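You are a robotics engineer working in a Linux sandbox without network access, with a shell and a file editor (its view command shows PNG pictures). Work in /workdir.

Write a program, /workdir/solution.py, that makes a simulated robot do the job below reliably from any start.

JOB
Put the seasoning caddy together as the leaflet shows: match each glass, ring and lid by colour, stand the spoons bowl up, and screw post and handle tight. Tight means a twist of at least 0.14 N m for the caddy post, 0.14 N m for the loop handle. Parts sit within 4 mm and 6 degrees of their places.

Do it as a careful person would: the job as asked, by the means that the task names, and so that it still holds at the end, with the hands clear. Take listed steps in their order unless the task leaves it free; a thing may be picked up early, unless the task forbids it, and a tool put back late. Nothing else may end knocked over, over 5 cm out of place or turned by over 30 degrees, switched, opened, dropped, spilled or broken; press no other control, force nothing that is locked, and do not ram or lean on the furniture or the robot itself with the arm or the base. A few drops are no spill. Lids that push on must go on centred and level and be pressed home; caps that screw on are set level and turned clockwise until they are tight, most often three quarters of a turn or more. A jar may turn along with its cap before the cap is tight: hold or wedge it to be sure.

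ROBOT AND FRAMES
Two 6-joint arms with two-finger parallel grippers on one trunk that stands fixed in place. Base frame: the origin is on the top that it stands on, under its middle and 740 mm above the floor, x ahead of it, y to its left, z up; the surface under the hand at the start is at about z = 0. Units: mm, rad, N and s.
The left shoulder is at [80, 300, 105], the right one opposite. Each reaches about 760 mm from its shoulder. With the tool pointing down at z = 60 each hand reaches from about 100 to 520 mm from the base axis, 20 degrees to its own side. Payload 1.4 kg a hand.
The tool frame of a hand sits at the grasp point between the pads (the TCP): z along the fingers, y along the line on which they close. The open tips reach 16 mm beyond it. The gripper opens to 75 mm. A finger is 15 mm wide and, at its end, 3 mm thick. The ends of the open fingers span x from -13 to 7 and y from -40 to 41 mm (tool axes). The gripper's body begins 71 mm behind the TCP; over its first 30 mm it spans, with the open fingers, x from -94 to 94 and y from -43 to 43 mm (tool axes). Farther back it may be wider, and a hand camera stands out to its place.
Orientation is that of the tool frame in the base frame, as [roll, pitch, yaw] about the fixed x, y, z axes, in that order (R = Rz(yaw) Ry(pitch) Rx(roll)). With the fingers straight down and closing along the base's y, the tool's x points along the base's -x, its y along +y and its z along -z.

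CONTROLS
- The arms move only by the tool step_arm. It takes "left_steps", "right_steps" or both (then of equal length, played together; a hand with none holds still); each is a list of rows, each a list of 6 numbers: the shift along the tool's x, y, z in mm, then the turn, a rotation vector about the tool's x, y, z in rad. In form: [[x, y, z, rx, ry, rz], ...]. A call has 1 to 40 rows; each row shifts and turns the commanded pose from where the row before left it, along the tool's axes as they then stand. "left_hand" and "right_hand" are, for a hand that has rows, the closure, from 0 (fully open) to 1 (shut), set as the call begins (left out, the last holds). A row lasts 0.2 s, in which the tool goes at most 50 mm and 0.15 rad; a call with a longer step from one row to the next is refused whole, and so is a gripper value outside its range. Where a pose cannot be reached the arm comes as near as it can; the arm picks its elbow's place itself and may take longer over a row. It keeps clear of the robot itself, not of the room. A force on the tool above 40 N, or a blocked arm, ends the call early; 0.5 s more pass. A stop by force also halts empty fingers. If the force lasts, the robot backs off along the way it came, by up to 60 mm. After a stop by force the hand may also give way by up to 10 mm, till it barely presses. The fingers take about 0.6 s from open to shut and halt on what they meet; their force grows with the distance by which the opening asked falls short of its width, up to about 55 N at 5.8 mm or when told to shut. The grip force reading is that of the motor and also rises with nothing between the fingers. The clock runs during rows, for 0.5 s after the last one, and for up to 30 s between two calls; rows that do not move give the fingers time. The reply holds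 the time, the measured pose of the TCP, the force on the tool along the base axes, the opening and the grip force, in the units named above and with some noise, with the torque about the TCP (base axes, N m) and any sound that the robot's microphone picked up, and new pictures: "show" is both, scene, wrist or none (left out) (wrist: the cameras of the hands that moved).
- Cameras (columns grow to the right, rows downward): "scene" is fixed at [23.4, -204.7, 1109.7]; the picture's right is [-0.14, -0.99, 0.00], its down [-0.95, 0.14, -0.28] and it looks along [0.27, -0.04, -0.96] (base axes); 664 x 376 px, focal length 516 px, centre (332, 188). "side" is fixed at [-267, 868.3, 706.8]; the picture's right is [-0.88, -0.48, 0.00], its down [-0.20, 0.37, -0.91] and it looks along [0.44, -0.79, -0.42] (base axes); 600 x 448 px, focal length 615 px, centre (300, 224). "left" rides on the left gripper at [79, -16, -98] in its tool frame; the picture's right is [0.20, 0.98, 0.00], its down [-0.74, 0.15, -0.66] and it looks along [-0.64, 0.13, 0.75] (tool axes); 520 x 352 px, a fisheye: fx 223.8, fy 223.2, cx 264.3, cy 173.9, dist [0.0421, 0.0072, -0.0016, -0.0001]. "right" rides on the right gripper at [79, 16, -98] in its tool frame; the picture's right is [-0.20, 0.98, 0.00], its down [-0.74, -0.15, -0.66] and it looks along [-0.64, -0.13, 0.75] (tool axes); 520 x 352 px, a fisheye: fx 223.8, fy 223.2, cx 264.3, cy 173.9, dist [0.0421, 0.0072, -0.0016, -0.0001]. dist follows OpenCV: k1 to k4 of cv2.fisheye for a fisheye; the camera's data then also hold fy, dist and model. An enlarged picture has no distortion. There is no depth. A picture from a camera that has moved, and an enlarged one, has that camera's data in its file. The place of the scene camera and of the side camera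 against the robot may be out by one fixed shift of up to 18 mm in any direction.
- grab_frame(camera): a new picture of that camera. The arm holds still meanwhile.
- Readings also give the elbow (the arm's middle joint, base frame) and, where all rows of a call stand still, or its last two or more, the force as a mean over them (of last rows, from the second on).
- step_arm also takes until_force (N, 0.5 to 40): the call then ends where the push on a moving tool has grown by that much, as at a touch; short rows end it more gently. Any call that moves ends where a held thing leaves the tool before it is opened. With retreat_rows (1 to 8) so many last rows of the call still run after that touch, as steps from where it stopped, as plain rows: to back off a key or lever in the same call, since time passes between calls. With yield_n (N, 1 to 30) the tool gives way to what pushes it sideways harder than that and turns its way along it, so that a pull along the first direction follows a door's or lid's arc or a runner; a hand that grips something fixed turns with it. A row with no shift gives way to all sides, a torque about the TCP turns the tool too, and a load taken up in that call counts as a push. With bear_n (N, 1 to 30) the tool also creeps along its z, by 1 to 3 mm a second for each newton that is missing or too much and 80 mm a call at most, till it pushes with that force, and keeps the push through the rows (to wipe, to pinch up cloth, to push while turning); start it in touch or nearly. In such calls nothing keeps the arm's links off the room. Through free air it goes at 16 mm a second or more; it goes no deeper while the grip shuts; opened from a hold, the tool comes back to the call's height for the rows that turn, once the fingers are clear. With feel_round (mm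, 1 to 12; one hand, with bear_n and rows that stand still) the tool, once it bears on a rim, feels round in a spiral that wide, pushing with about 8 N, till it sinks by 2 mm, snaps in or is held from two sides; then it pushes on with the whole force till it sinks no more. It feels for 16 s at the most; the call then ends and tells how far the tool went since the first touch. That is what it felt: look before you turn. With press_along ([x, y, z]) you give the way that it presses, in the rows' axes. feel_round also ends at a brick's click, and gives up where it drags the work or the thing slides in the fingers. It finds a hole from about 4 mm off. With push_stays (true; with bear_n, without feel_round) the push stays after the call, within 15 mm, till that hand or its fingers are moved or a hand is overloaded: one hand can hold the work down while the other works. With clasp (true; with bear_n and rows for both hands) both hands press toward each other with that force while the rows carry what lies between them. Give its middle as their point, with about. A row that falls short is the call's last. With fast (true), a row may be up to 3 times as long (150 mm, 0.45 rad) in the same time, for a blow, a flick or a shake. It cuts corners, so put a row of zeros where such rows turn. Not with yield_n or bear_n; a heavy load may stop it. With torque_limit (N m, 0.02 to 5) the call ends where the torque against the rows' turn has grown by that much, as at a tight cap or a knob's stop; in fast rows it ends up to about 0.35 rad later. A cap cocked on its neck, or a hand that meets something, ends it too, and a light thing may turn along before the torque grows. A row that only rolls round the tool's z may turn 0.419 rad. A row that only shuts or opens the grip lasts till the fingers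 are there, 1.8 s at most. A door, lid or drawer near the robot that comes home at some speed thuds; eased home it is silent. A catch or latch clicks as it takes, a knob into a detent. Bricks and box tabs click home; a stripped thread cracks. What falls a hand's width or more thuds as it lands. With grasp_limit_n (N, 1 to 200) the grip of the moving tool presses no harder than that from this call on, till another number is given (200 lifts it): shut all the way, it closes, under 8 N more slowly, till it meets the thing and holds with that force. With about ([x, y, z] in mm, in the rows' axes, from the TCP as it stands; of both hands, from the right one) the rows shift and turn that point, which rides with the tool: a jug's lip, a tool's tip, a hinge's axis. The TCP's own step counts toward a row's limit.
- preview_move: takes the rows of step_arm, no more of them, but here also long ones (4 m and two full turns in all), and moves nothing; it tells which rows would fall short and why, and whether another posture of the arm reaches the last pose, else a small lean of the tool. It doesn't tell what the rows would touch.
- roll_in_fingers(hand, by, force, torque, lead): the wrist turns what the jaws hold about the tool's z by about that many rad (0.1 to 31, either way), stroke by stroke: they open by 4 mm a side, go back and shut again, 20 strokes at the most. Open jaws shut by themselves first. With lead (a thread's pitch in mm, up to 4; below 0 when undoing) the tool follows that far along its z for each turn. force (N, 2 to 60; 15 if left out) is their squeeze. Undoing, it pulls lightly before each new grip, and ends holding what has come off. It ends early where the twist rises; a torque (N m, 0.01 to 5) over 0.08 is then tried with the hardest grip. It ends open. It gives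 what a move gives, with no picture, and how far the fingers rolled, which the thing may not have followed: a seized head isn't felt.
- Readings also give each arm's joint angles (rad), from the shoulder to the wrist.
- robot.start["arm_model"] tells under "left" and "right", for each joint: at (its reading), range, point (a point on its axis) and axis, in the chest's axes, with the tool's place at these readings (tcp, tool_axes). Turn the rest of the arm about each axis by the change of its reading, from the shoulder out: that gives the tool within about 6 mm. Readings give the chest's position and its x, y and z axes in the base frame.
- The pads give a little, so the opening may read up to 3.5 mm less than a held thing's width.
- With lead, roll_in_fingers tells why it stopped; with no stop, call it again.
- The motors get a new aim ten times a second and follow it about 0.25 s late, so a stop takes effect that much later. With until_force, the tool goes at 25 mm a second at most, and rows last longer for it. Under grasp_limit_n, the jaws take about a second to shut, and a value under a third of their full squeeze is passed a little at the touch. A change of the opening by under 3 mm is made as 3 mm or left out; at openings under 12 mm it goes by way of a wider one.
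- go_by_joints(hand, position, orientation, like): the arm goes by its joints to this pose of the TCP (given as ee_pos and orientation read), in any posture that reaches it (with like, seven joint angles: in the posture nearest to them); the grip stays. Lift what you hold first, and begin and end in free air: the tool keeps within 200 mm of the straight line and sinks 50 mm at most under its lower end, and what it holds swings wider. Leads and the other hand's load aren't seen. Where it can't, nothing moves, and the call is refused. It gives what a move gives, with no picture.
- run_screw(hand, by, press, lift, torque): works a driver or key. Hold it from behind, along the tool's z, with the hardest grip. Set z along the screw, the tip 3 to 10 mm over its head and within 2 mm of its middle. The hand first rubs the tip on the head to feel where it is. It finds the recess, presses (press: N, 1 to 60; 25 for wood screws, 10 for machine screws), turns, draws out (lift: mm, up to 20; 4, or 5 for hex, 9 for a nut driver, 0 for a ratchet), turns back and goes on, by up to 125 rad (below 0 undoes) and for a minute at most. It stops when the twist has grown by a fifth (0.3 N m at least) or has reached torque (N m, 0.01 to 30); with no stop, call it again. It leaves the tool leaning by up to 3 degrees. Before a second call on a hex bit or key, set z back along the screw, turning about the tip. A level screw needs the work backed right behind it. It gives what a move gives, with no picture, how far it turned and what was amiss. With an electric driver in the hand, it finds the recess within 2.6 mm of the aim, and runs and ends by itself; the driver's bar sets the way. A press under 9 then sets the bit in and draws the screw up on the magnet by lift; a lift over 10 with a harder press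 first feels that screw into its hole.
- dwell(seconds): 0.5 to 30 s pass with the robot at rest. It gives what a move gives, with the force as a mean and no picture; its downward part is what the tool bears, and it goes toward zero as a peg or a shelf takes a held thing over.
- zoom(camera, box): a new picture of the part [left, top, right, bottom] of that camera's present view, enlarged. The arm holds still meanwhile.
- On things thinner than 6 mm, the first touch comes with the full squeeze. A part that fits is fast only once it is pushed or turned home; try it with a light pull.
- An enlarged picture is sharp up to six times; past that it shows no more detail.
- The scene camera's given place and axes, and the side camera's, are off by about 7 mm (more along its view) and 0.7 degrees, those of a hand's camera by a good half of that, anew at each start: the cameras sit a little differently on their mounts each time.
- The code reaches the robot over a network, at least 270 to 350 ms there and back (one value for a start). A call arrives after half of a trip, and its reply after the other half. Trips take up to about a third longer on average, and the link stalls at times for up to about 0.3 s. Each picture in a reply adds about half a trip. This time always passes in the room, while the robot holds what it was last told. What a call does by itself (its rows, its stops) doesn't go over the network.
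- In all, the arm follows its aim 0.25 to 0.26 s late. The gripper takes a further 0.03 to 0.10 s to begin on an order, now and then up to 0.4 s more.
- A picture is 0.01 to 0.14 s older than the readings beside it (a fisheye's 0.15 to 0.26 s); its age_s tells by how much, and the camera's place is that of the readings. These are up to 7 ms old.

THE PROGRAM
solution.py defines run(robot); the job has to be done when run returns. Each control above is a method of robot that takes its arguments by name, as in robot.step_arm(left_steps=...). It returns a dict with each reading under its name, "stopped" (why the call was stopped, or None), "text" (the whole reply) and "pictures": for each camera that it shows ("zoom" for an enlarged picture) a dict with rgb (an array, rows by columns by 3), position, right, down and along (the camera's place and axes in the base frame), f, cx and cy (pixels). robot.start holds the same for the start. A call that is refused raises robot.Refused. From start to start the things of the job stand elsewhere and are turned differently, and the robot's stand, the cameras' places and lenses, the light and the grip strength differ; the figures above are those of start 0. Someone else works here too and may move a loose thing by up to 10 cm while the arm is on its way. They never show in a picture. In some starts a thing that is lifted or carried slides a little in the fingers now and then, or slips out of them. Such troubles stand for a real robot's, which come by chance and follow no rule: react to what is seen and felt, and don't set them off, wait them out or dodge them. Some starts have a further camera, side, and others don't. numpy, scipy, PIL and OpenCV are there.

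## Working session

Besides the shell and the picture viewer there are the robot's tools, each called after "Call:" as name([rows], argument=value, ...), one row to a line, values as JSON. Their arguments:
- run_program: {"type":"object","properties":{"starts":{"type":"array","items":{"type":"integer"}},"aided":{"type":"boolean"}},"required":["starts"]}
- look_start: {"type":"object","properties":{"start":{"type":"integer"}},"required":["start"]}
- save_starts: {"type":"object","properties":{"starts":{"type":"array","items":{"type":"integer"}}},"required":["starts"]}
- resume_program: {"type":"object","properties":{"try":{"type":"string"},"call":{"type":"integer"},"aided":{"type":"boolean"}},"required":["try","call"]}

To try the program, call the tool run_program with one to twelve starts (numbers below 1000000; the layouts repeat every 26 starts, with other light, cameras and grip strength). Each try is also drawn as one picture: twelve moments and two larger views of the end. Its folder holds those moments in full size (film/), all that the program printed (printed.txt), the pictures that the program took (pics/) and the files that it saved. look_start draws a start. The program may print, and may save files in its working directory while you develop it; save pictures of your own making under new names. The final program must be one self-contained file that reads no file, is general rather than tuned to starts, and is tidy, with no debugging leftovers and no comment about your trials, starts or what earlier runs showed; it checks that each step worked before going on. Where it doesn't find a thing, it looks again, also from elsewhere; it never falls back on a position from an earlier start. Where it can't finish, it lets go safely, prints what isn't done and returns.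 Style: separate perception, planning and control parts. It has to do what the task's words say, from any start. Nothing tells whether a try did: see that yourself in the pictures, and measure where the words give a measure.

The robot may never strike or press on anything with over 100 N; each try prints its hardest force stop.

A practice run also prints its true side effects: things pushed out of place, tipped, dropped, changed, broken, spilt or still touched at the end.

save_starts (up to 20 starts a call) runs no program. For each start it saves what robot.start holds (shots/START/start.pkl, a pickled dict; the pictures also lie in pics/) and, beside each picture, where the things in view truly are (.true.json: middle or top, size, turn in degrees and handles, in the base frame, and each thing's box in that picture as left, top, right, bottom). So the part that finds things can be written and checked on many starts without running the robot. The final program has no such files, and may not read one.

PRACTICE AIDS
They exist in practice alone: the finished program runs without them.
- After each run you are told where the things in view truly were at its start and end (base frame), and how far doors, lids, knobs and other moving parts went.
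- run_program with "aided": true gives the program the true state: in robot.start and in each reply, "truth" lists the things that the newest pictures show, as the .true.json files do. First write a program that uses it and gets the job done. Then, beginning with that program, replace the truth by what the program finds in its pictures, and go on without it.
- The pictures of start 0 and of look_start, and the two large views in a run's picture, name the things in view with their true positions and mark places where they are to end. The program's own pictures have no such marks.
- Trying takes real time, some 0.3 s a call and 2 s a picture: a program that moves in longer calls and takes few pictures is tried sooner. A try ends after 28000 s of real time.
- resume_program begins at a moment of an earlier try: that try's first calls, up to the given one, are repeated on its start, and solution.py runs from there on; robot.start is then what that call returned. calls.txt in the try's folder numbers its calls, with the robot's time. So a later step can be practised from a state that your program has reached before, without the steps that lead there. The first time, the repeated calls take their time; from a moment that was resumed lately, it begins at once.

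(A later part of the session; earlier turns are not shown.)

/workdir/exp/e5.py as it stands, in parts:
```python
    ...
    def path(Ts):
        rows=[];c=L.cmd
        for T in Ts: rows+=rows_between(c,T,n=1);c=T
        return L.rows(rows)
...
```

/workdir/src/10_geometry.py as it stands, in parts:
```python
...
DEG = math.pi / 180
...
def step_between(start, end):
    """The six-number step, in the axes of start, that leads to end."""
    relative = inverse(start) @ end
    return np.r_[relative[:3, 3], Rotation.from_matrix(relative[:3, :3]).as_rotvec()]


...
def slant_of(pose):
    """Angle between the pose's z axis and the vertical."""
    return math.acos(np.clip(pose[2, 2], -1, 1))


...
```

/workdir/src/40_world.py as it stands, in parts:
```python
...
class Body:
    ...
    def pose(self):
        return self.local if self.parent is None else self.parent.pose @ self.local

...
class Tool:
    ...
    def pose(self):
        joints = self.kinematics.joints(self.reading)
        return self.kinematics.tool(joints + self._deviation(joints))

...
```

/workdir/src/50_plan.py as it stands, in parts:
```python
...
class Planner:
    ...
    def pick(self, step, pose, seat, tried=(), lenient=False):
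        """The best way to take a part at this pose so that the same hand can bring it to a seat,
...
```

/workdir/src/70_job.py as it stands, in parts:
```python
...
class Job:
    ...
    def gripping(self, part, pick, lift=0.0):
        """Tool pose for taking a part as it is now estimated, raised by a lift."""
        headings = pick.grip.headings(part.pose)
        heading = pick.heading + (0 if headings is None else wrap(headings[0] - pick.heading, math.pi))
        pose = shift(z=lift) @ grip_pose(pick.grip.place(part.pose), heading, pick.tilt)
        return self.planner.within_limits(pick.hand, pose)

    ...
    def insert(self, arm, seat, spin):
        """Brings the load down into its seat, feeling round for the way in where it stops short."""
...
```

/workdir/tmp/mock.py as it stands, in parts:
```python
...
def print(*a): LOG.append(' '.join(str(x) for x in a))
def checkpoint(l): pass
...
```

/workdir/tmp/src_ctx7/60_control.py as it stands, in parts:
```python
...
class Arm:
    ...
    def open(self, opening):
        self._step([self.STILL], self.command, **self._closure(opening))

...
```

```bash
cd /workdir; cat src/30_vision.py
```

```text
# ======================================================================================
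# Perception: pictures, and models fitted to their edges
# ======================================================================================

def soft(value, width):
    """Smooth step from 0 to 1 where the value passes zero."""
    return 0.5 + 0.5 * np.tanh(value / (2 * width))


def sample(image, pixels):
    pixels = np.asarray(pixels, np.float32) - 0.5
    return cv2.remap(image, pixels, None, cv2.INTER_LINEAR, borderMode=cv2.BORDER_REPLICATE)


def colour_tones(rgb):
    """Redness, blueness and brightness, each as a logarithm."""
    red, green, blue = cv2.split(np.log(rgb + np.float32(8)))
    return np.dstack([red - green, blue - green, green])


def table_tone(rgb, otherwise=(-0.28, 0.0, 4.85)):
    """Colour tone of the blue-green table, which serves as the picture's white balance."""
    tones = colour_tones(rgb[::3, ::3].astype(np.float32)).reshape(-1, 3)
    table = tones[(tones[:, 0] < -0.12) & (tones[:, 0] > -0.6) & (np.abs(tones[:, 1]) < 0.17)]
    return np.median(table, axis=0) if len(table) > 0.06 * len(tones) else np.array(otherwise)


def material_maps(rgb, table):
    """For each material, how well each pixel's colour fits it."""
    red, blue, bright = cv2.split((colour_tones(rgb) - table).astype(np.float32))
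    maps = np.zeros((len(MATERIALS),) + red.shape, np.float32)
    grey = soft(red - 0.12, 0.03) * soft(0.44 - red, 0.04) * soft(0.16 - np.abs(blue), 0.04)
    maps[TABLE] = soft(0.13 - np.abs(red), 0.03) * soft(0.15 - np.abs(blue), 0.04)
    maps[WOOD] = (soft(red - 0.33, 0.04) * soft(1.05 - red, 0.06) * soft(-blue - 0.1, 0.03)
                  * soft(blue + 0.58, 0.05))
    maps[RED] = soft(red - 0.7, 0.1) * soft(blue + 0.2, 0.05)
    maps[GREEN] = soft(0.05 - red, 0.05) * soft(-blue - 0.22, 0.05)
    maps[YELLOW] = soft(red - 0.2, 0.05) * soft(-blue - 0.55, 0.07) * soft(0.8 - red, 0.06)
    maps[WHITE] = maps[STEEL] = maps[SUGAR] = grey * soft(bright - 0.12, 0.07)
    maps[CHILLI] = soft(red - 0.55, 0.05) * soft(-blue - 0.31, 0.03) * soft(-bright - 0.15, 0.07)
    maps[VINEGAR] = soft(0.33 - red, 0.04) * soft(red + 0.15, 0.06) * soft(-blue - 0.2, 0.04)
    maps[FISH_SAUCE] = (soft(red - 0.34, 0.02) * soft(1.0 - red, 0.06) * soft(blue + 0.31, 0.03)
                        * soft(-bright, 0.07))
    maps[HOLE] = soft(-bright - 0.75, 0.1)
    maps[HAND] = grey * soft(-bright, 0.07)
    return maps


class Lens:
    """Pinhole or fisheye projection from camera axes to pixels."""

    def __init__(self, focal, centre, size, distortion=None):
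        self.focal, self.centre = np.array(focal, float), np.array(centre, float)
        self.size, self.distortion = np.array(size), distortion

    @classmethod
    def of(cls, picture):
        return cls((picture["f"], picture.get("fy", picture["f"])), (picture["cx"], picture["cy"]),
                   picture["rgb"].shape[1::-1], picture.get("dist"))

    def project(self, points):
        if self.distortion is None:
            return points[..., :2] / np.maximum(points[..., 2:], 1e-3) * self.focal + self.centre
        across = norm(points[..., :2]) + 1e-9
        angle = np.arctan2(across, points[..., 2])
        bent = angle * np.polyval([*self.distortion[::-1], 1], angle**2)
        return points[..., :2] * (bent / across)[..., None] * self.focal + self.centre

    def shows(self, pixels, border=3):
        return ((pixels > border) & (pixels < self.size - border)).all(axis=-1)


class View:
    """A picture, prepared for finding edges between materials. table is the table's colour tone,
    up the vertical in camera axes, and settled holds whatever has been brought up to date with it."""

    def __init__(self, rgb, lens, table, up):
        self.rgb, self.lens, self.table, self.up, self.settled = rgb, lens, table, up, set()
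        self.smooth = cv2.GaussianBlur(rgb.astype(np.float32), (0, 0), 0.8)
        self.stack = np.vstack(material_maps(self.smooth, table))

    def reduced(self, factor):
        if factor == 1:
            return self
        rgb = cv2.resize(self.rgb, None, fx=1 / factor, fy=1 / factor, interpolation=cv2.INTER_AREA)
        lens = Lens(self.lens.focal / factor, self.lens.centre / factor, rgb.shape[1::-1],
                    self.lens.distortion)
        return View(rgb, lens, self.table, self.up)

    @property
    def maps(self):
        return self.stack.reshape(len(MATERIALS), *self.rgb.shape[:2])

    def _cover(self, mask, points):
        """Clears a mask within the outline of points in camera axes."""
        if len(points) > 2 and points[:, 2].min() > 20:
            cv2.fillConvexPoly(mask, cv2.convexHull(self.lens.project(points).astype(np.int32)), 0)

    def without(self, scene, clutter=0.0):
        """A copy for seeking, blind to the clutter and to these (shape, pose in camera axes) pairs.
        It takes for possible metal all that is not table and, on those things, all unexpected grey."""
        free, coloured = np.ones((2, *self.rgb.shape[:2]), np.float32) - clutter
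        for shape, pose in scene:
            self._cover(free, apply(pose, shape.extent + 3 * unit(shape.extent - shape.centre)))
            for solid in shape.solids:
                self._cover(coloured, apply(pose, solid.grey_points()))
        maps = self.maps * free
        grey = (self.maps[WHITE] + self.maps[HAND]) * cv2.erode(coloured, np.ones((9, 9)))
        maps[MIRROR] = maps[STEEL] = np.maximum(free - maps[TABLE], grey * (1 - free))
        view = copy.copy(self)
        view.stack = np.vstack(maps)
        return view

    def likeness(self, materials, pixels):
        """How much the pixels (one row for each material given) look like that material."""
        pixels = np.clip(pixels, 1, self.lens.size - 1)
        pixels[..., 1] += materials[:, None] * self.lens.size[1]
        return sample(self.stack, pixels)

    def evidence(self, edges, pixels, reach):
        """Colour contrast across the edges at the pixels (a row for each edge), and the
        agreement, from 0 to 1, of the colours on its two sides with the model."""
        normal = edges.normals[:, None].astype(np.float32)
        pixels = pixels.astype(np.float32)
        contrast = norm(sample(self.smooth, pixels + reach * normal)
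                        - sample(self.smooth, pixels - reach * normal))
        before, after = pixels - 2.5 * normal, pixels + 2.5 * normal
        inner = self.likeness(edges.inner, before) * (1 - self.likeness(edges.inner, after))
        outer = self.likeness(edges.outer, after) * (1 - self.likeness(edges.outer, before))
        vague = ((edges.inner >= STEEL) | (edges.inner == edges.outer))[:, None]
        trust = np.where(vague | (edges.outer != TABLE)[:, None], 0.7, 0.25)
        agreement = np.maximum(np.maximum(inner, trust * outer), np.where(vague, 0.3, 0.03))
        return contrast, agreement * self.lens.shows(pixels)


def paste_tile(mosaic, lens, picture):
    """Draws an enlarged picture into a mosaic of the same camera, at the mosaic's brightness."""
    own = Lens.of(picture)
    scale = lens.focal / own.focal
    matrix = np.c_[np.diag(scale), lens.centre - 0.5 - scale * (own.centre - 0.5)]
    size = tuple(int(side) for side in lens.size)
    tile = cv2.warpAffine(picture["rgb"], matrix, size, borderMode=cv2.BORDER_REPLICATE)
    inside = cv2.warpAffine(np.ones(own.size[::-1], np.float32), matrix, size) > 0.99
    gain = np.median(mosaic[inside]) / max(np.median(tile[inside]), 1)
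    mosaic[inside] = np.clip(tile[inside] * gain, 0, 255)


@dataclass
class Edges:
    """Points on a part's visible edges, with the materials on their two sides."""
    points: np.ndarray
    pixels: np.ndarray
    normals: np.ndarray
    inner: np.ndarray
    outer: np.ndarray


def cast_rays(scene, rays):
    """Nearest hit of camera rays on (shape, pose in camera axes) pairs."""
    depth, material = np.full(len(rays), np.inf), np.full(len(rays), TABLE)
    for shape, pose in scene:
        own_depth, own_material = shape.cast(-pose[:3, 3] @ pose[:3, :3], rays @ pose[:3, :3])
        material = np.where(own_depth < depth, own_material, material)
        depth = np.minimum(depth, own_depth)
    return depth, material


def visible_edges(view, shape, pose, scene, spacing=4.0):
    """The edges that a part at this pose (camera axes) shows among the other things. Seen from
    above, the underside of bare metal mirrors the table and shows none."""
    lens = view.lens
    pixel_size = norm(apply(pose, shape.centre)) / lens.focal[0]
    points, tangents = shape.outline(inverse(pose)[:3, 3], spacing * pixel_size)
    rays = apply(pose, points)
    inside = lens.shows(lens.project(rays)) & (rays[:, 2] > 0)
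    points, rays, tangents = points[inside], rays[inside], tangents[inside] @ pose[:3, :3].T
    aside = unit(np.cross(tangents, rays)) * norm(rays)[:, None] / lens.focal[0]
    level = 1 - 0.7 / norm(rays)
    (depth_a, material_a), (depth_b, material_b) = (
        cast_rays([(shape, pose)], rays + sign * aside) for sign in (1, -1))
    flip = depth_a < depth_b
    aside[flip] *= -1
    inner, outer = np.where(flip, material_a, material_b), np.where(flip, material_b, material_a)
    far = np.maximum(depth_a, depth_b)
    keep = np.flatnonzero((far > level) & (inner != outer))
    behind, background = cast_rays(scene, rays[keep] + 2 * aside[keep])
    outer[keep] = np.where(behind < far[keep], background, outer[keep])
    covered = np.minimum(behind, cast_rays(scene, rays[keep] - 2 * aside[keep])[0])
    mirroring = (np.isin(inner, (STEEL, MIRROR)) & (outer == TABLE)
                 & (unit(aside) @ view.up < -0.4) & (unit(rays) @ view.up < -0.35))
    keep = keep[(covered > level[keep] - 3 / norm(rays[keep])) & ~mirroring[keep]]
    pixels = lens.project(rays[keep])
    normals = unit(lens.project(rays[keep] + 0.01 * tangents[keep]) - pixels) @ [[0, -1], [1, 0]]
    normals *= np.sign(((lens.project(rays[keep] + aside[keep]) - pixels) * normals).sum(1))[:, None]
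    return Edges(points[keep], pixels, normals, inner[keep], outer[keep])


def edge_motion(lens, edges, pose):
    """How far each edge moves along its normal for a small step of the part."""
    moved = lens.project(apply(pose @ twist(np.eye(6) * 1e-4), edges.points))
    return ((moved - edges.pixels) * edges.normals).sum(axis=-1).T / 1e-4


@dataclass
class Fit:
    """What one picture says of a part's pose in camera axes.

    quality is the share of the model's edges that were found. information and pull describe
    the measurement alone, as a Gaussian over steps from the fitted pose."""
    pose: np.ndarray
    quality: float = 0.0
    information: np.ndarray = None
    pull: np.ndarray = None


def rough_fit(view, shape, pose, covariance, scene):
    """Tries many poses drawn from the expected spread and closes in on the best one."""
    random = np.random.default_rng(0)
    root = np.linalg.cholesky(covariance)
    best = np.zeros((1, 6))
    for count, spread in ((5000, 1.5), (2000, 0.35), (1000, 0.12)):
        centre = pose @ twist(root @ best[0])
        edges = visible_edges(view, shape, centre, scene, spacing=3.0)
        if len(edges.points) < 8:
            return centre
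        few = random.permutation(len(edges.points))[:110]
        edges = Edges(*(column[few] for column in vars(edges).values()))
        draws = best[random.integers(len(best), size=count)] + spread * random.normal(size=(count, 6))
        draws[:len(best)] = best
        pixels = view.lens.project(apply(pose @ twist(draws @ root.T), edges.points))
        contrast, agreement = view.evidence(edges, pixels.swapaxes(0, 1), 1.5)
        score = (agreement * contrast / (contrast + 25)).mean(axis=0)
        best = draws[np.argsort(0.01 * score.max() * (draws**2).sum(axis=1) - score)[:12]]
    return pose @ twist(root @ best[0])


def match_edges(view, edges, tolerance):
    """Offset along its normal to the picture edge that suits each model edge, and its weight."""
    offsets = np.arange(-2.5 * tolerance - 1, 2.5 * tolerance + 1.01, 0.5)
    pixels = edges.pixels[:, None] + edges.normals[:, None] * offsets[:, None]
    contrast, agreement = view.evidence(edges, pixels, 0.5)
    before, here, after = contrast[:, :-2], contrast[:, 1:-1], contrast[:, 2:]
    peak = (here >= before) & (here > after)
    exact = offsets[1:-1] + 0.25 * peak * (before - after) / np.minimum(
        before - 2 * here + after, -1e-6)
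    weight = peak * agreement[:, 1:-1] * here / (here + 12) * np.exp(-0.5 * (exact / tolerance)**2)
    rows, best = np.arange(len(weight)), weight.argmax(axis=1)
    return exact[rows, best], weight[rows, best]


def fit_shape(view, shape, expected, covariance, scene):
    """Fits a part's model to the picture, near its expected pose (camera axes).

    A seventh unknown swells the outline evenly, so that blur does not pass for nearness."""
    edges = visible_edges(view, shape, expected, scene)
    if len(edges.points) < 12:
        return Fit(expected)
    motion = edge_motion(view.lens, edges, expected)
    spread = math.sqrt(np.einsum("ij,jk,ik->i", motion, covariance, motion).max())
    pose, tolerance = expected, max(2.0, 1.5 * spread)
    if spread > 3:
        size = shape.radius * view.lens.focal[0] / norm(apply(expected, shape.centre))
        factor = int(np.clip(min(size / 45, spread / 4), 1, 4))
        pose = rough_fit(view.reduced(factor), shape, expected, covariance, scene)
        tolerance = 2.0 + 1.5 * factor
    prior = np.zeros((7, 7))
    prior[:6, :6], prior[6, 6] = np.linalg.inv(covariance), 1 / 0.35**2
    for tolerance in np.geomspace(tolerance, 1.3, 3 + int(tolerance / 2.5)):
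        edges = visible_edges(view, shape, pose, scene)
        if len(edges.points) < 12:
            return Fit(expected)
        offsets, weights = match_edges(view, edges, tolerance)
        motion = np.c_[edge_motion(view.lens, edges, pose), np.ones(len(offsets))]
        noise = (0.25 * tolerance)**2 * max(1.0, weights.sum() / 25)
        strayed, step = np.r_[step_between(expected, pose), 0], np.zeros(7)
        for _ in range(6):
            misfit = offsets - motion @ step
            weighted = motion.T * weights / (1 + (misfit / (0.4 * tolerance))**2) / noise
            step = np.linalg.solve(weighted @ motion + prior, weighted @ offsets - prior @ strayed)
        pose = pose @ twist(step[:6])
    needed = np.where((edges.inner >= STEEL) | (edges.inner == edges.outer), 0.06, 0.1)
    quality = np.mean((weights > needed) & (np.abs(misfit) < 1.0))
    joint = weighted @ motion
    information = joint[:6, :6] - np.outer(joint[6, :6], joint[6, :6]) / (joint[6, 6] + prior[6, 6])
    return Fit(pose, quality, information, weighted[:6] @ (offsets - motion @ step))


def colour_agreement(view, shape, pose, scene):
    """How well the colours in the picture suit a part at this pose (camera axes), 0 to 1."""
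    rays = apply(pose, shape.points)
    pixels = view.lens.project(rays)
    depth, materials = cast_rays([(shape, pose)], rays)
    seen = view.lens.shows(pixels) & (depth < cast_rays(scene, rays)[0]) & (materials != HOLE)
    return view.likeness(materials[seen], pixels[seen, None]).mean() if seen.any() else 0.0


def background_agreement(view, shape, pose, scene):
    """The share of a part's outline beside which the expected background shows, 0 to 1."""
    edges = visible_edges(view, shape, pose, scene)
    plain = (edges.outer < WHITE) & ~np.isin(edges.outer, shape.materials)
    beside = edges.pixels + 8 * view.lens.focal[0] / norm(pose[:3, 3]) * edges.normals
    return view.likeness(edges.outer[plain], beside[plain, None]).mean() if plain.sum() > 12 else 0.0


def ground_heights(supports, places):
    """Height of the topmost support, a (shape, pose) pair, or else of the table at each place."""
    sky = 1e5
    depth = cast_rays([(shape, shift(z=-sky) @ pose) for shape, pose in supports],
                      places * [1, 1, 0] - [0, 0, sky])[0]
    return np.where(np.isfinite(depth), (1 - depth) * sky, 0.0)


def grid(x_range, y_range, stride):
    return np.mgrid[slice(*x_range, stride), slice(*y_range, stride), 0:1].reshape(3, -1).T


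def colour_scores(view, camera, shape, rests, places):
    """How much better a part's colours suit it than its surroundings, for each rest pose (rows)
    moved to each place (columns)."""
    known = np.flatnonzero(shape.materials != HOLE)
    known = known[np.unique(np.round(shape.points[known] / 6), axis=0, return_index=True)[1]]
    known = known[np.resize(np.random.default_rng(0).permutation(len(known)), 48)]
    to_camera, scores = inverse(camera), []
    offsets = np.array_split((places @ to_camera[:3, :3].T).astype(np.float32), len(places) // 20000 + 1)

    def likeness(points):
        points = apply(to_camera, points).astype(np.float32)[:, None]
        return np.concatenate([view.likeness(shape.materials[known], view.lens.project(points + part))
                               .mean(axis=0) for part in offsets])

    for rest in rests:
        core, centre = apply(rest, shape.points[known]), apply(rest, shape.centre)
        outward = unit((core - centre) * [1, 1, 0])
        extent = ((apply(rest, shape.points) - centre) @ outward.T).max(axis=0)
        halo = core + outward * (extent + 14 - ((core - centre) * outward).sum(axis=1))[:, None]
        scores.append(likeness(core) - 0.8 * likeness(halo))
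    return np.array(scores)


def colour_candidates(view, camera, shape, rests, area, supports):
    """Poses at which the colours suit a part that rests in one of these ways on the table or on
    the supports, the likeliest first. The area is given by its ranges in x and y."""
    places = grid(*area, float(np.clip(shape.radius / 8, 4, 16)))
    places[:, 2] = ground_heights(supports, places)
    places = places[view.lens.shows(view.lens.project(apply(inverse(camera), places)))]
    score = colour_scores(view, camera, shape, rests, places).max(axis=0) if len(places) else np.zeros(1)
    given = []
    while score.max() > 0.04:
        nearby = places[score.argmax()] + grid((-12, 13), (-12, 13), 2.0)
        fine = colour_scores(view, camera, shape, rests, nearby)
        rest, index = np.unravel_index(fine.argmax(), fine.shape)
        score[norm(places - places[score.argmax()]) < max(25.0, 0.5 * shape.radius)] = 0
        if all(norm(nearby[index] - other) > 12 for other in given):
            given.append(nearby[index])
            yield shift(*nearby[index]) @ rests[rest]
```

Call:
run_program(starts=[4,11], aided=true)

```text
start 4: the program ran to its end; ended at 550 s after 240 calls; force stops 0; side effects: none; picture: runs/027_start4/film.png
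truly, at the start (base frame, mm): caddy foot middle [348.0, -126.0, 40.0], turned -78.0 degrees; chilli flakes glass middle [468.0, -279.0, 38.0], turned -78.0 degrees; red lid middle [477.0, -364.0, 15.0], turned -88.0 degrees; seasoning spoon middle [191.0, -547.0, 63.0], turned -69.0 degrees; sugar glass middle [348.0, -281.0, 38.0], turned -81.0 degrees; white lid middle [384.0, -397.0, 15.0], turned -95.0 degrees; seasoning spoon middle [247.0, -525.0, 63.0], turned -69.0 degrees; fish sauce glass middle [148.0, 48.0, 38.0], turned -52.0 degrees; yellow lid middle [237.0, 217.0, 15.0], turned -99.0 degrees; seasoning spoon middle [303.0, -503.0, 63.0], turned -69.0 degrees; vinegar glass middle [235.0, -288.0, 38.0], turned -76.0 degrees; green lid middle [253.0, -386.0, 15.0], turned -104.0 degrees; seasoning spoon middle [359.0, -482.0, 63.0], turned -69.0 degrees; ring frame middle [401.0, 85.0, 26.0], turned -95.0 degrees; caddy post middle [354.0, 328.0, 44.0], turned -112.0 degrees; loop handle middle [442.0, 292.0, 51.0], turned -112.0 degrees
truly, at the end (base frame, mm): caddy foot middle [348.0, -126.0, 40.0], turned -78.0 degrees; chilli flakes glass middle [468.0, -279.0, 38.0], turned -78.0 degrees; red lid middle [477.0, -364.0, 15.0], turned -88.0 degrees; seasoning spoon middle [284.0, -123.0, 78.0], turned 42.0 degrees; sugar glass middle [348.0, -281.0, 38.0], turned -81.0 degrees; white lid middle [384.0, -397.0, 15.0], turned -95.0 degrees; seasoning spoon middle [344.0, -190.0, 78.0], turned 26.0 degrees; fish sauce glass middle [148.0, 48.0, 38.0], turned -52.0 degrees; yellow lid middle [237.0, 217.0, 15.0], turned -99.0 degrees; seasoning spoon middle [352.0, -63.0, 78.0], turned 49.0 degrees; vinegar glass middle [235.0, -288.0, 38.0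], turned -76.0 degrees; green lid middle [253.0, -386.0, 15.0], turned -104.0 degrees; seasoning spoon middle [411.0, -130.0, 78.0], turned 28.0 degrees; ring frame middle [348.0, -127.0, 42.0], turned -94.0 degrees; caddy post middle [354.0, 328.0, 44.0], turned -112.0 degrees; loop handle middle [442.0, 292.0, 51.0], turned -112.0 degrees

start 11: the program ran to its end; ended at 516 s after 219 calls; force stops 0; side effects: none; picture: runs/027_start11/film.png
truly, at the start (base frame, mm): caddy foot middle [302.0, 25.0, 40.0], turned -70.0 degrees; chilli flakes glass middle [437.0, -181.0, 38.0], turned -85.0 degrees; red lid middle [443.0, -257.0, 15.0], turned -94.0 degrees; seasoning spoon middle [290.0, -379.0, 63.0], turned -120.0 degrees; sugar glass middle [347.0, -193.0, 38.0], turned -78.0 degrees; white lid middle [331.0, -273.0, 15.0], turned -96.0 degrees; seasoning spoon middle [342.0, -409.0, 63.0], turned -120.0 degrees; fish sauce glass middle [121.0, 126.0, 38.0], turned -86.0 degrees; yellow lid middle [259.0, 357.0, 15.0], turned -96.0 degrees; seasoning spoon middle [394.0, -439.0, 63.0], turned -120.0 degrees; vinegar glass middle [209.0, -170.0, 38.0], turned -113.0 degrees; green lid middle [192.0, -260.0, 15.0], turned -61.0 degrees; seasoning spoon middle [446.0, -469.0, 63.0], turned -120.0 degrees; ring frame middle [400.0, 230.0, 26.0], turned -90.0 degrees; caddy post middle [382.0, 369.0, 44.0], turned -83.0 degrees; loop handle middle [476.0, 380.0, 51.0], turned -83.0 degrees
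truly, at the end (base frame, mm): caddy foot middle [302.0, 25.0, 40.0], turned -70.0 degrees; chilli flakes glass middle [437.0, -181.0, 38.0], turned -85.0 degrees; red lid middle [443.0, -257.0, 15.0], turned -94.0 degrees; seasoning spoon middle [304.0, -38.0, 78.0], turned -131.0 degrees; sugar glass middle [347.0, -193.0, 38.0], turned -78.0 degrees; white lid middle [331.0, -273.0, 15.0], turned -96.0 degrees; seasoning spoon middle [237.0, 23.0, 78.0], turned -118.0 degrees; fish sauce glass middle [121.0, 126.0, 38.0], turned -86.0 degrees; yellow lid middle [259.0, 357.0, 15.0], turned -96.0 degrees; seasoning spoon middle [366.0, 27.0, 78.0], turned -119.0 degrees; vinegar glass middle [209.0, -170.0, 38.0], turned -113.0 degrees; green lid middle [192.0, -260.0, 15.0], turned -61.0 degrees; seasoning spoon middle [299.0, 89.0, 78.0], turned -114.0 degrees; ring frame middle [302.0, 25.0, 42.0], turned -88.0 degrees; caddy post middle [382.0, 369.0, 44.0], turned -83.0 degrees; loop handle middle [476.0, 380.0, 51.0], turned -83.0 degrees
```

```bash
cd /workdir; for s in 4 11; do echo "--- $s"; grep -E '^(BIAS|DROPPED|Trouble|FAILED|pick|== checkpoint|pressed)' runs/027_start$s/log.txt | cut -c1-120; done; grep -h "measure.*spoon [0-9]" runs/027_start*/log.txt | awk '{print $6,$8}' | sort | awk '{k=$1" "substr($2,1,3); c[k]++} END{for(k in c) print k,c[k]}' | sort
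```

```text
--- 4
pick ring frame right Grip(point=(0, 0, 43.5), width=27, along=None, penalty=0.0, square=True, lift=0.0, barred=(0.0, 0.
pressed to 0.6
== checkpoint spoon 4 at call 36, clock 92.3, real 145
pick spoon 4 right Grip(point=(0, 0, 65), width=8.7, along=array([1., 0., 0.]), penalty=0.0, square=True, lift=0.0, barr
BIAS -5
pressed to 33.3 0
pressed to 21.8 3
== checkpoint spoon 3 at call 75, clock 180.7, real 279
pick spoon 3 right Grip(point=(0, 0, 65), width=8.7, along=array([1., 0., 0.]), penalty=0.0, square=True, lift=0.0, barr
BIAS 4.5
pressed to 32.4 0
pressed to 32.6 3
pressed to 32.6 -3
pressed to 34.8 5.5
pressed to 22.0 -5.5
== checkpoint spoon 2 at call 167, clock 374.1, real 605
pick spoon 2 right Grip(point=(0, 0, 65), width=8.7, along=array([1., 0., 0.]), penalty=0.0, square=True, lift=0.0, barr
BIAS -6.5
pressed to 33.5 0
pressed to 23.7 3
== checkpoint spoon 1 at call 207, clock 465.5, real 756
pick spoon 1 right Grip(point=(0, 0, 65), width=8.7, along=array([1., 0., 0.]), penalty=0.0, square=True, lift=0.0, barr
BIAS 3
pressed to 19.2 0
== checkpoint end at call 240, clock 549.3, real 883
--- 11
pick ring frame left Grip(point=(0, 0, 43.5), width=27, along=None, penalty=0.0, square=True, lift=0.0, barred=(0.0, 0.0
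pressed to 0.0
== checkpoint spoon 4 at call 29, clock 77.8, real 120
pick spoon 4 right Grip(point=(0, 0, 65), width=8.7, along=array([ 0.95, -0.31,  0.  ]), penalty=0.5184, square=True, li
BIAS -5
pressed to 18.8 0
== checkpoint spoon 3 at call 63, clock 168.5, real 248
pick spoon 3 right Grip(point=(0, 0, 65), width=8.7, along=array([1., 0., 0.]), penalty=0.0, square=True, lift=0.0, barr
BIAS 4.5
pressed to 34.2 0
pressed to 35.0 3
pressed to 34.5 -3
pressed to 35.0 5.5
pressed to 15.7 -5.5
== checkpoint spoon 2 at call 156, clock 367.2, real 574
pick spoon 2 right Grip(point=(0, 0, 65), width=8.7, along=array([1., 0., 0.]), penalty=0.0, square=True, lift=0.0, barr
BIAS -6.5
pressed to 33.8 0
pressed to 18.8 3
== checkpoint spoon 1 at call 195, clock 452.3, real 711
pick spoon 1 right Grip(point=(0, 0, 65), width=8.7, along=array([1., 0., 0.]), penalty=0.0, square=True, lift=0.0, barr
BIAS 3
pressed to 18.0 0
== checkpoint end at call 219, clock 515.6, real 802
ok 0.6 5
ok 0.7 27
ok 0.8 83
ok 0.9 25
ok 1.0 1
```

```bash
cd /workdir; cp -r src tmp/src_ctx9; cat > tmp/edit15.py <<'EOF'
import re
f='src/70_job.py';s=open(f).read()
for key in ('print("grip error"','print("width"','print("pick"','print("offset"','print("pressed to','print("bearing"','print("stroke turned','print("swing"','checkpoint("screw")'):
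    s=''.join(l for l in s.splitlines(True) if key not in l)
open(f,'w').write(s)
open('devhooks.py','a').write('''
def dev_around(cls,name,before=None,after=None):
    orig=getattr(cls,name)
    def wrapped(*a,**k):
        if before: before(*a,**k)
        r=orig(*a,**k)
        if after: after(r,*a,**k)
        return r
    setattr(cls,name,wrapped)
def dev_ft(arm): return "force",arm.reply[f"{arm.hand}_contact_force"],"torque",arm.reply[f"{arm.hand}_wrist_torque"]
dev_around(Job,'approach',after=lambda r,j,part,pick:print("grip error",step_between(j.gripping(part,pick),j.arms[pick.hand].pose)))
dev_around(Arm,'close',after=lambda r,arm,force:print("width",r,arm.reply[f"{arm.hand}_finger_force"]))
dev_around(Job,'take',before=lambda j,step,pick:print("pick",step.part.name,pick.hand,np.round(pick.grip.point),pick.grip.width,round(pick.heading/DEG),round(pick.tilt/DEG),round(pick.cost,1)))
dev_around(Job,'inspect',after=lambda r,j,arm,seat,part:print("offset",part.pose[:3,3]-seat.position,"slant %.1f"%(slant_of(part.pose)/DEG),*dev_ft(arm)[:2]))
dev_around(Arm,'wiggle',before=lambda arm,pose,radius,push:print("WIGGLE",radius))
dev_around(World,'jolted',before=lambda w,thing,grip:print("JOLTED",thing.name))
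dev_around(Arm,'relax',before=lambda arm:arm.bearing and print("bearing",*dev_ft(arm)))
dev_around(Job,'stroke',after=lambda r,j,step,swing,*a:print("stroke turned %.0f"%(r[0]/DEG),r[2]))
dev_around(Planner,'swing',after=lambda s,*a:print("swing",s.entry.hand,np.array([s.tilt,s.first,s.last,s.entry.heading,s.entry.tilt])/DEG))
dev_around(Job,'screw',before=lambda j,step:checkpoint("screw"))
''')
EOF
python3 -c "import sys;sys.path.insert(0,'/workdir');exec(open('tmp/edit15.py').read())"; grep -n "print\|checkpoint" src/*.py; awk 'length>112{print FILENAME":"FNR": "length}' src/*.py; python3 build.py dev; cat exp/drop.py; head -30 tmp/mock.py
```

```text
src/70_job.py:342:                print(f"Trouble: {trouble}.")
src/70_job.py:390:                print(f"Trouble: {trouble}.")
src/70_job.py:398:        print(f"Giving up: {trouble}.")
src/70_job.py:402:    print(f"Not done: {', '.join(undone)}." if undone else "The caddy is assembled.")
src/40_world.py:327: 113
src/40_world.py:504: 113
src/50_plan.py:460: 113
src/70_job.py:35: 113
src/70_job.py:284: 114
2667 lines
DROP={'ring frame':.5,'glass':.4,'lid':.75,'spoon':.5};UPTO=99;ATTEMPTS=6
def install_drops(job):
    rng=np.random.default_rng(int(abs(job.world.foot.pose[0,3])*100)%9973)
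    left={t.name:sum(p for k,p in DROP.items() if k in t.name)>rng.random() for t in job.world.things}
    follow=Arm.follow
    def hooked(arm,poses,speed=150.,**kw):
        p=arm.load
        if p is not None and speed==100 and not kw and left.get(p.name,0)>0 and not RESUME and len(poses)>8:
            left[p.name]-=1;k=int(1+(len(poses)-7)*rng.random()**1.3)
            follow(arm,poses[:k+1],speed);arm.load=None
            arm._drive(arm._timed(poses[k:k+4],speed,True),**arm._closure(min(75,arm.opening+14)));arm.open(0.);arm.load=p
            print('DROPPED',p.name,'at',apply(p.pose,p.shape.centre),k,len(poses));checkpoint('dropped '+p.name)
            raise Trouble('dropped on purpose')
        return follow(arm,poses,speed,**kw)
    Arm.follow=hooked
def run(robot):
    job=dev_begin(robot)
    try:
        try:
            if not RESUME: job.begin()
            install_drops(job);failed=0
            for k,step in enumerate(job.steps):
                if k<=UPTO and not step.done and (step.seat.base is job.world.foot or any(s.done and s.part is step.seat.base for s in job.steps)):
                    checkpoint(f'{k} {step.part.name}')
                    if RESUME and any(a.load is not None for a in job.arms.values()): job.recover(step)
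                    try: job.perform(step)
                    except Trouble as t:
                        print('FAILED',t);failed+=1
                        for arm in job.arms.values(): job.stand_down(arm)
                        step.part.sure=True
            if UPTO>=15 and not failed:
                checkpoint('review');job.review()
                for step in job.steps:
                    if not step.done: print('REVIEW FAILED',step.part.name);job.perform(step)
        except Trouble: print(traceback.format_exc())
        for arm in job.arms.values(): job.stand_down(arm)
        checkpoint('end')
    except Exception: print(traceback.format_exc())
    finally: dev_end()
"""Kinematic mock: python3 tmp/mock.py first last [seed]; tests planning feasibility."""
import os;os.environ['OMP_NUM_THREADS']=os.environ['OPENBLAS_NUM_THREADS']='1'
exec(open('dev.py').read())
import traceback
LAY=pickle.load(open('tmp/layouts.pkl','rb'));_print=print;LOG=[]
def print(*a): LOG.append(' '.join(str(x) for x in a))
def checkpoint(l): pass
class Mock:
    class Refused(Exception): pass
    def __init__(s,start):
        s.start=start;s.pose={h:read_pose(start,h) for h in HANDS};s.open={h:75. for h in HANDS};s.clock=0;s.job=None;s.worst=99;s.note=''
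    def step_arm(s,**kw):
        h='left' if 'left_steps' in kw else 'right';stopped=None;text='';job=s.job;arm=job.arms[h];poses=[]
        if h+'_hand' in kw: s.open[h]=75*(1-kw[h+'_hand'])
        for r in kw[h+'_steps']:
            s.pose[h]=s.pose[h]@twist(r);s.clock+=max(.2,norm(np.array(r[:3]))/25*('until_force' in kw));poses.append(s.pose[h])
            k=KINEMATICS[h];q=k.joints(s.pose[h])
            if np.minimum(q-k.LOW,k.HIGH-q).min()<-.003 or pose_distance(k.tool(q),s.pose[h])>1: text='out of reach'
        if kw.get(h+"_hand")==1 and arm.load is not None: s.open[h]=arm.grip.width-1
        if 'torque_limit' in kw and s.step.part.pose[2,3]-s.step.seat.position[2]<.3:
            s.pose[h]=poses[0];poses=poses[:1];stopped='twist asked';text='now the measured'
        if s.open[h]>0 or arm.load is not None:
            k=KINEMATICS[h];true=k.tool(k.joints(np.array(poses))+arm.tool.errors[:6])
            g=job.planner.clearance(h,true,s.open[h],job.planner.obstacles(s.step.part if s.step else None)).min()
            if g<s.worst and s.step:
                s.worst=g;obs=[t for t in job.world.things if t.found and t is not (s.step.part if s.step else None) and t.chain()[-1].parent is None]
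                p=true[job.planner.clearance(h,true,s.open[h],[(t.shape,t.pose) for t in obs]).argmin()];cen,rad=hand_spheres(s.open[h])
                d=[(t.shape.distance(apply(inverse(t.pose)@p,cen))-rad,t.name) for t in obs];d,name=min(d,key=lambda x:x[0].min())
                fn=[f.name for f in traceback.extract_stack() if '70_job' in f.filename][-1]
                s.note=f'({fn} {name} {cen[d.argmin()].round().astype(int)} h{heading_of(p)/DEG:.0f})' if d.min()<g+.5 else f'({fn} own)'
```

```bash
cd /workdir; cat > ov.sh <<'EOF'
#!/bin/bash
# compact overview of runs: ./ov.sh 028
for d in runs/$1_start*; do echo "--- $d"; grep -E '^(BIAS|DROPPED|Trouble|FAILED|REVIEW|WIGGLE|JOLTED|Traceback|real time|== checkpoint (end|review))' $d/log.txt | cut -c1-130; done
EOF
chmod +x ov.sh
```

```text
(no output)
```

Call:
run_program(starts=[26,29,37,38], aided=true)

```text
start 26: the program ran to its end; ended at 1386 s after 617 calls; force stops 0; side effects: none; picture: runs/028_start26/film.png
truly, at the start (base frame, mm): caddy foot middle [305.0, -187.0, 40.0], turned -81.0 degrees; chilli flakes glass middle [455.0, -298.0, 38.0], turned -88.0 degrees; red lid middle [505.0, -460.0, 15.0], turned -60.0 degrees; seasoning spoon middle [269.0, -599.0, 63.0], turned -110.0 degrees; sugar glass middle [331.0, -341.0, 38.0], turned -76.0 degrees; white lid middle [386.0, -477.0, 15.0], turned -60.0 degrees; seasoning spoon middle [326.0, -620.0, 63.0], turned -110.0 degrees; fish sauce glass middle [144.0, -87.0, 38.0], turned -96.0 degrees; yellow lid middle [114.0, 22.0, 15.0], turned -107.0 degrees; seasoning spoon middle [382.0, -641.0, 63.0], turned -110.0 degrees; vinegar glass middle [228.0, -355.0, 38.0], turned -103.0 degrees; green lid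 middle [296.0, -481.0, 15.0], turned -80.0 degrees; seasoning spoon middle [438.0, -662.0, 63.0], turned -110.0 degrees; ring frame middle [405.0, 66.0, 26.0], turned -92.0 degrees; caddy post middle [419.0, 220.0, 44.0], turned -85.0 degrees; loop handle middle [513.0, 229.0, 51.0], turned -85.0 degrees
truly, at the end (base frame, mm): caddy foot middle [305.0, -185.0, 40.0], turned -77.0 degrees; chilli flakes glass middle [338.0, -150.0, 54.0], turned -63.0 degrees; red lid middle [337.0, -150.0, 100.0], turned -14.0 degrees; seasoning spoon middle [241.0, -188.0, 78.0], turned 40.0 degrees; sugar glass middle [340.0, -219.0, 54.0], turned -116.0 degrees; white lid middle [339.0, -218.0, 100.0], turned -21.0 degrees; seasoning spoon middle [307.0, -249.0, 78.0], turned 26.0 degrees; fish sauce glass middle [272.0, -219.0, 54.0], turned -121.0 degrees; yellow lid middle [272.0, -218.0, 100.0], turned -173.0 degrees; seasoning spoon middle [303.0, -121.0, 78.0], turned 35.0 degrees; vinegar glass middle [273.0, -153.0, 54.0], turned -138.0 degrees; green lid middle [272.0, -152.0, 100.0], turned -10.0 degrees; seasoning spoon middle [368.0, -183.0, 78.0], turned 59.0 degrees; ring frame middle [305.0, -185.0, 42.0], turned -88.0 degrees; caddy post middle [305.0, -185.0, 100.0], turned -149.0 degrees; loop handle middle [305.0, -185.0, 159.0], turned -153.0 degrees

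start 29: the program ran to its end; ended at 1518 s after 708 calls; force stops 0; side effects: none; picture: runs/028_start29/film.png
truly, at the start (base frame, mm): caddy foot middle [385.0, 2.0, 40.0], turned -104.0 degrees; chilli flakes glass middle [439.0, -155.0, 38.0], turned -110.0 degrees; red lid middle [454.0, -249.0, 15.0], turned -111.0 degrees; seasoning spoon middle [308.0, -436.0, 63.0], turned -76.0 degrees; sugar glass middle [345.0, -175.0, 38.0], turned -104.0 degrees; white lid middle [353.0, -262.0, 15.0], turned -71.0 degrees; seasoning spoon middle [367.0, -421.0, 63.0], turned -76.0 degrees; fish sauce glass middle [134.0, 101.0, 38.0], turned -73.0 degrees; yellow lid middle [214.0, 248.0, 15.0], turned -82.0 degrees; seasoning spoon middle [425.0, -407.0, 63.0], turned -76.0 degrees; vinegar glass middle [247.0, -156.0, 38.0], turned -106.0 degrees; green lid middle [183.0, -258.0, 15.0], turned -92.0 degrees; seasoning spoon middle [483.0, -392.0, 63.0], turned -76.0 degrees; ring frame middle [400.0, 219.0, 26.0], turned -84.0 degrees; caddy post middle [375.0, 396.0, 44.0], turned -63.0 degrees; loop handle middle [459.0, 439.0, 51.0], turned -63.0 degrees
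truly, at the end (base frame, mm): caddy foot middle [384.0, 2.0, 40.0], turned -104.0 degrees; chilli flakes glass middle [412.0, 38.0, 54.0], turned -83.0 degrees; red lid middle [412.0, 39.0, 100.0], turned -78.0 degrees; seasoning spoon middle [321.0, -6.0, 78.0], turned 14.0 degrees; sugar glass middle [419.0, -26.0, 54.0], turned -29.0 degrees; white lid middle [419.0, -26.0, 100.0], turned -97.0 degrees; seasoning spoon middle [392.0, -62.0, 78.0], turned 54.0 degrees; fish sauce glass middle [354.0, -35.0, 54.0], turned -103.0 degrees; yellow lid middle [354.0, -35.0, 100.0], turned -162.0 degrees; seasoning spoon middle [377.0, 65.0, 78.0], turned 37.0 degrees; vinegar glass middle [349.0, 30.0, 54.0], turned -61.0 degrees; green lid middle [349.0, 31.0, 100.0], turned -3.0 degrees; seasoning spoon middle [448.0, 9.0, 78.0], turned 69.0 degrees; ring frame middle [384.0, 1.0, 42.0], turned -83.0 degrees; caddy post middle [384.0, 2.0, 100.0], turned -137.0 degrees; loop handle middle [384.0, 2.0, 159.0], turned -127.0 degrees

start 37: the program ran to its end; ended at 1476 s after 656 calls; force stops 0; side effects: none; picture: runs/028_start37/film.png
truly, at the start (base frame, mm): caddy foot middle [302.0, 25.0, 40.0], turned -70.0 degrees; chilli flakes glass middle [437.0, -181.0, 38.0], turned -85.0 degrees; red lid middle [443.0, -257.0, 15.0], turned -94.0 degrees; seasoning spoon middle [290.0, -379.0, 63.0], turned -120.0 degrees; sugar glass middle [347.0, -193.0, 38.0], turned -78.0 degrees; white lid middle [331.0, -273.0, 15.0], turned -96.0 degrees; seasoning spoon middle [342.0, -409.0, 63.0], turned -120.0 degrees; fish sauce glass middle [121.0, 126.0, 38.0], turned -86.0 degrees; yellow lid middle [259.0, 357.0, 15.0], turned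 -96.0 degrees; seasoning spoon middle [394.0, -439.0, 63.0], turned -120.0 degrees; vinegar glass middle [209.0, -170.0, 38.0], turned -113.0 degrees; green lid middle [192.0, -260.0, 15.0], turned -61.0 degrees; seasoning spoon middle [446.0, -469.0, 63.0], turned -120.0 degrees; ring frame middle [400.0, 230.0, 26.0], turned -90.0 degrees; caddy post middle [382.0, 369.0, 44.0], turned -83.0 degrees; loop handle middle [476.0, 380.0, 51.0], turned -83.0 degrees
truly, at the end (base frame, mm): caddy foot middle [302.0, 25.0, 40.0], turned -68.0 degrees; chilli flakes glass middle [334.0, 61.0, 54.0], turned -40.0 degrees; red lid middle [333.0, 62.0, 100.0], turned -49.0 degrees; seasoning spoon middle [306.0, -39.0, 78.0], turned -81.0 degrees; sugar glass middle [337.0, -6.0, 54.0], turned -138.0 degrees; white lid middle [337.0, -6.0, 100.0], turned -55.0 degrees; seasoning spoon middle [237.0, 22.0, 78.0], turned -94.0 degrees; fish sauce glass middle [271.0, -8.0, 54.0], turned -107.0 degrees; yellow lid middle [272.0, -9.0, 100.0], turned -141.0 degrees; seasoning spoon middle [365.0, 29.0, 78.0], turned -105.0 degrees; vinegar glass middle [268.0, 57.0, 54.0], turned -102.0 degrees; green lid middle [267.0, 58.0, 100.0], turned 39.0 degrees; seasoning spoon middle [298.0, 89.0, 78.0], turned -142.0 degrees; ring frame middle [302.0, 25.0, 42.0], turned -87.0 degrees; caddy post middle [302.0, 25.0, 100.0], turned -151.0 degrees; loop handle middle [302.0, 25.0, 159.0], turned -130.0 degrees

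start 38: the program ran to its end; ended at 1436 s after 644 calls; force stops 0; side effects: none; picture: runs/028_start38/film.png
truly, at the start (base frame, mm): caddy foot middle [270.0, -142.0, 40.0], turned -73.0 degrees; chilli flakes glass middle [382.0, -335.0, 38.0], turned -70.0 degrees; red lid middle [510.0, -379.0, 15.0], turned -126.0 degrees; seasoning spoon middle [294.0, -522.0, 63.0], turned -100.0 degrees; sugar glass middle [270.0, -332.0, 38.0], turned -69.0 degrees; white lid middle [291.0, -420.0, 15.0], turned -101.0 degrees; seasoning spoon middle [354.0, -533.0, 63.0], turned -100.0 degrees; fish sauce glass middle [202.0, 34.0, 38.0], turned -61.0 degrees; yellow lid middle [103.0, 148.0, 15.0], turned -52.0 degrees; seasoning spoon middle [413.0, -543.0, 63.0], turned -100.0 degrees; vinegar glass middle [161.0, -328.0, 38.0], turned -119.0 degrees; green lid middle [162.0, -455.0, 15.0], turned -65.0 degrees; seasoning spoon middle [472.0, -553.0, 63.0], turned -100.0 degrees; ring frame middle [342.0, 72.0, 26.0], turned -88.0 degrees; caddy post middle [189.0, 270.0, 44.0], turned -63.0 degrees; loop handle middle [274.0, 313.0, 51.0], turned -63.0 degrees
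truly, at the end (base frame, mm): caddy foot middle [272.0, -141.0, 40.0], turned -70.0 degrees; chilli flakes glass middle [303.0, -107.0, 54.0], turned -35.0 degrees; red lid middle [304.0, -107.0, 100.0], turned -81.0 degrees; seasoning spoon middle [208.0, -147.0, 78.0], turned 51.0 degrees; sugar glass middle [307.0, -174.0, 54.0], turned -98.0 degrees; white lid middle [308.0, -174.0, 100.0], turned -51.0 degrees; seasoning spoon middle [276.0, -207.0, 78.0], turned -68.0 degrees; fish sauce glass middle [243.0, -178.0, 54.0], turned -45.0 degrees; yellow lid middle [244.0, -178.0, 100.0], turned -102.0 degrees; seasoning spoon middle [267.0, -79.0, 78.0], turned 33.0 degrees; vinegar glass middle [237.0, -110.0, 54.0], turned 85.0 degrees; green lid middle [236.0, -110.0, 100.0], turned 75.0 degrees; seasoning spoon middle [336.0, -137.0, 78.0], turned 54.0 degrees; ring frame middle [271.0, -142.0, 42.0], turned -86.0 degrees; caddy post middle [272.0, -141.0, 100.0], turned -116.0 degrees; loop handle middle [272.0, -141.0, 159.0], turned -149.0 degrees
```

```bash
cd /workdir; ./ov.sh 028; for s in 26 29 37 38; do grep -E "^(stroke|bearing)" runs/028_start$s/log.txt | tail -6 | cut -c1-110; echo; done; cat runs/028_start26/printed.txt | tail -5
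```

```text
--- runs/028_start26
WIGGLE 2.5
== checkpoint review at call 611, clock 1368.0, real 2189
== checkpoint end at call 617, clock 1385.6, real 2205
real time 2205
--- runs/028_start29
Trouble: the left arm was stopped: out of reach.
Trouble: the white lid is not seen where it should be.
JOLTED spoon 3
JOLTED spoon 2
== checkpoint review at call 699, clock 1494.8, real 2391
== checkpoint end at call 708, clock 1518.0, real 2411
real time 2411
--- runs/028_start37
Trouble: the green glass has slipped out of the fingers.
JOLTED spoon 2
JOLTED spoon 2
JOLTED spoon 1
JOLTED spoon 1
== checkpoint review at call 649, clock 1455.4, real 2292
== checkpoint end at call 656, clock 1476.1, real 2314
real time 2314
--- runs/028_start38
WIGGLE 2.5
Trouble: the yellow glass is not seen where it should be.
Trouble: the green lid is not seen where it should be.
JOLTED spoon 3
JOLTED spoon 3
== checkpoint review at call 636, clock 1412.4, real 2310
== checkpoint end at call 644, clock 1436.3, real 2337
real time 2337
bearing force [0.3, 1.7, 4.1] torque [-0.35, 0.11, 0.05]
stroke turned 91 False
bearing force [-0.6, 0.1, 0.1] torque [-0.06, 0.02, -0.05]
stroke turned 42 True
bearing force [0.4, 0.1, 1.1] torque [-0.03, 0.0, -0.12]
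stroke turned 1 True

bearing force [0.1, 0.0, 1.9] torque [0.06, 0.17, 0.09]
stroke turned 91 False
bearing force [0.1, -0.3, 0.5] torque [0.04, -0.02, -0.12]
stroke turned 38 True
bearing force [-1.8, 0.5, 0.5] torque [0.07, 0.0, -0.12]
stroke turned 2 True

bearing force [0.0, -1.2, 0.2] torque [-0.06, -0.04, 0.04]
stroke turned 91 False
bearing force [-0.3, 0.6, 0.0] torque [-0.02, 0.01, -0.07]
stroke turned 47 True
bearing force [0.9, 1.1, 1.1] torque [0.07, 0.06, -0.09]
stroke turned 2 True

bearing force [0.7, 1.4, 2.8] torque [-0.6, 0.09, 0.05]
stroke turned 91 False
bearing force [-0.5, 0.5, 1.0] torque [0.0, -0.02, -0.09]
stroke turned 47 True
bearing force [0.5, -0.1, -0.2] torque [0.07, 0.02, -0.08]
stroke turned 2 True
```

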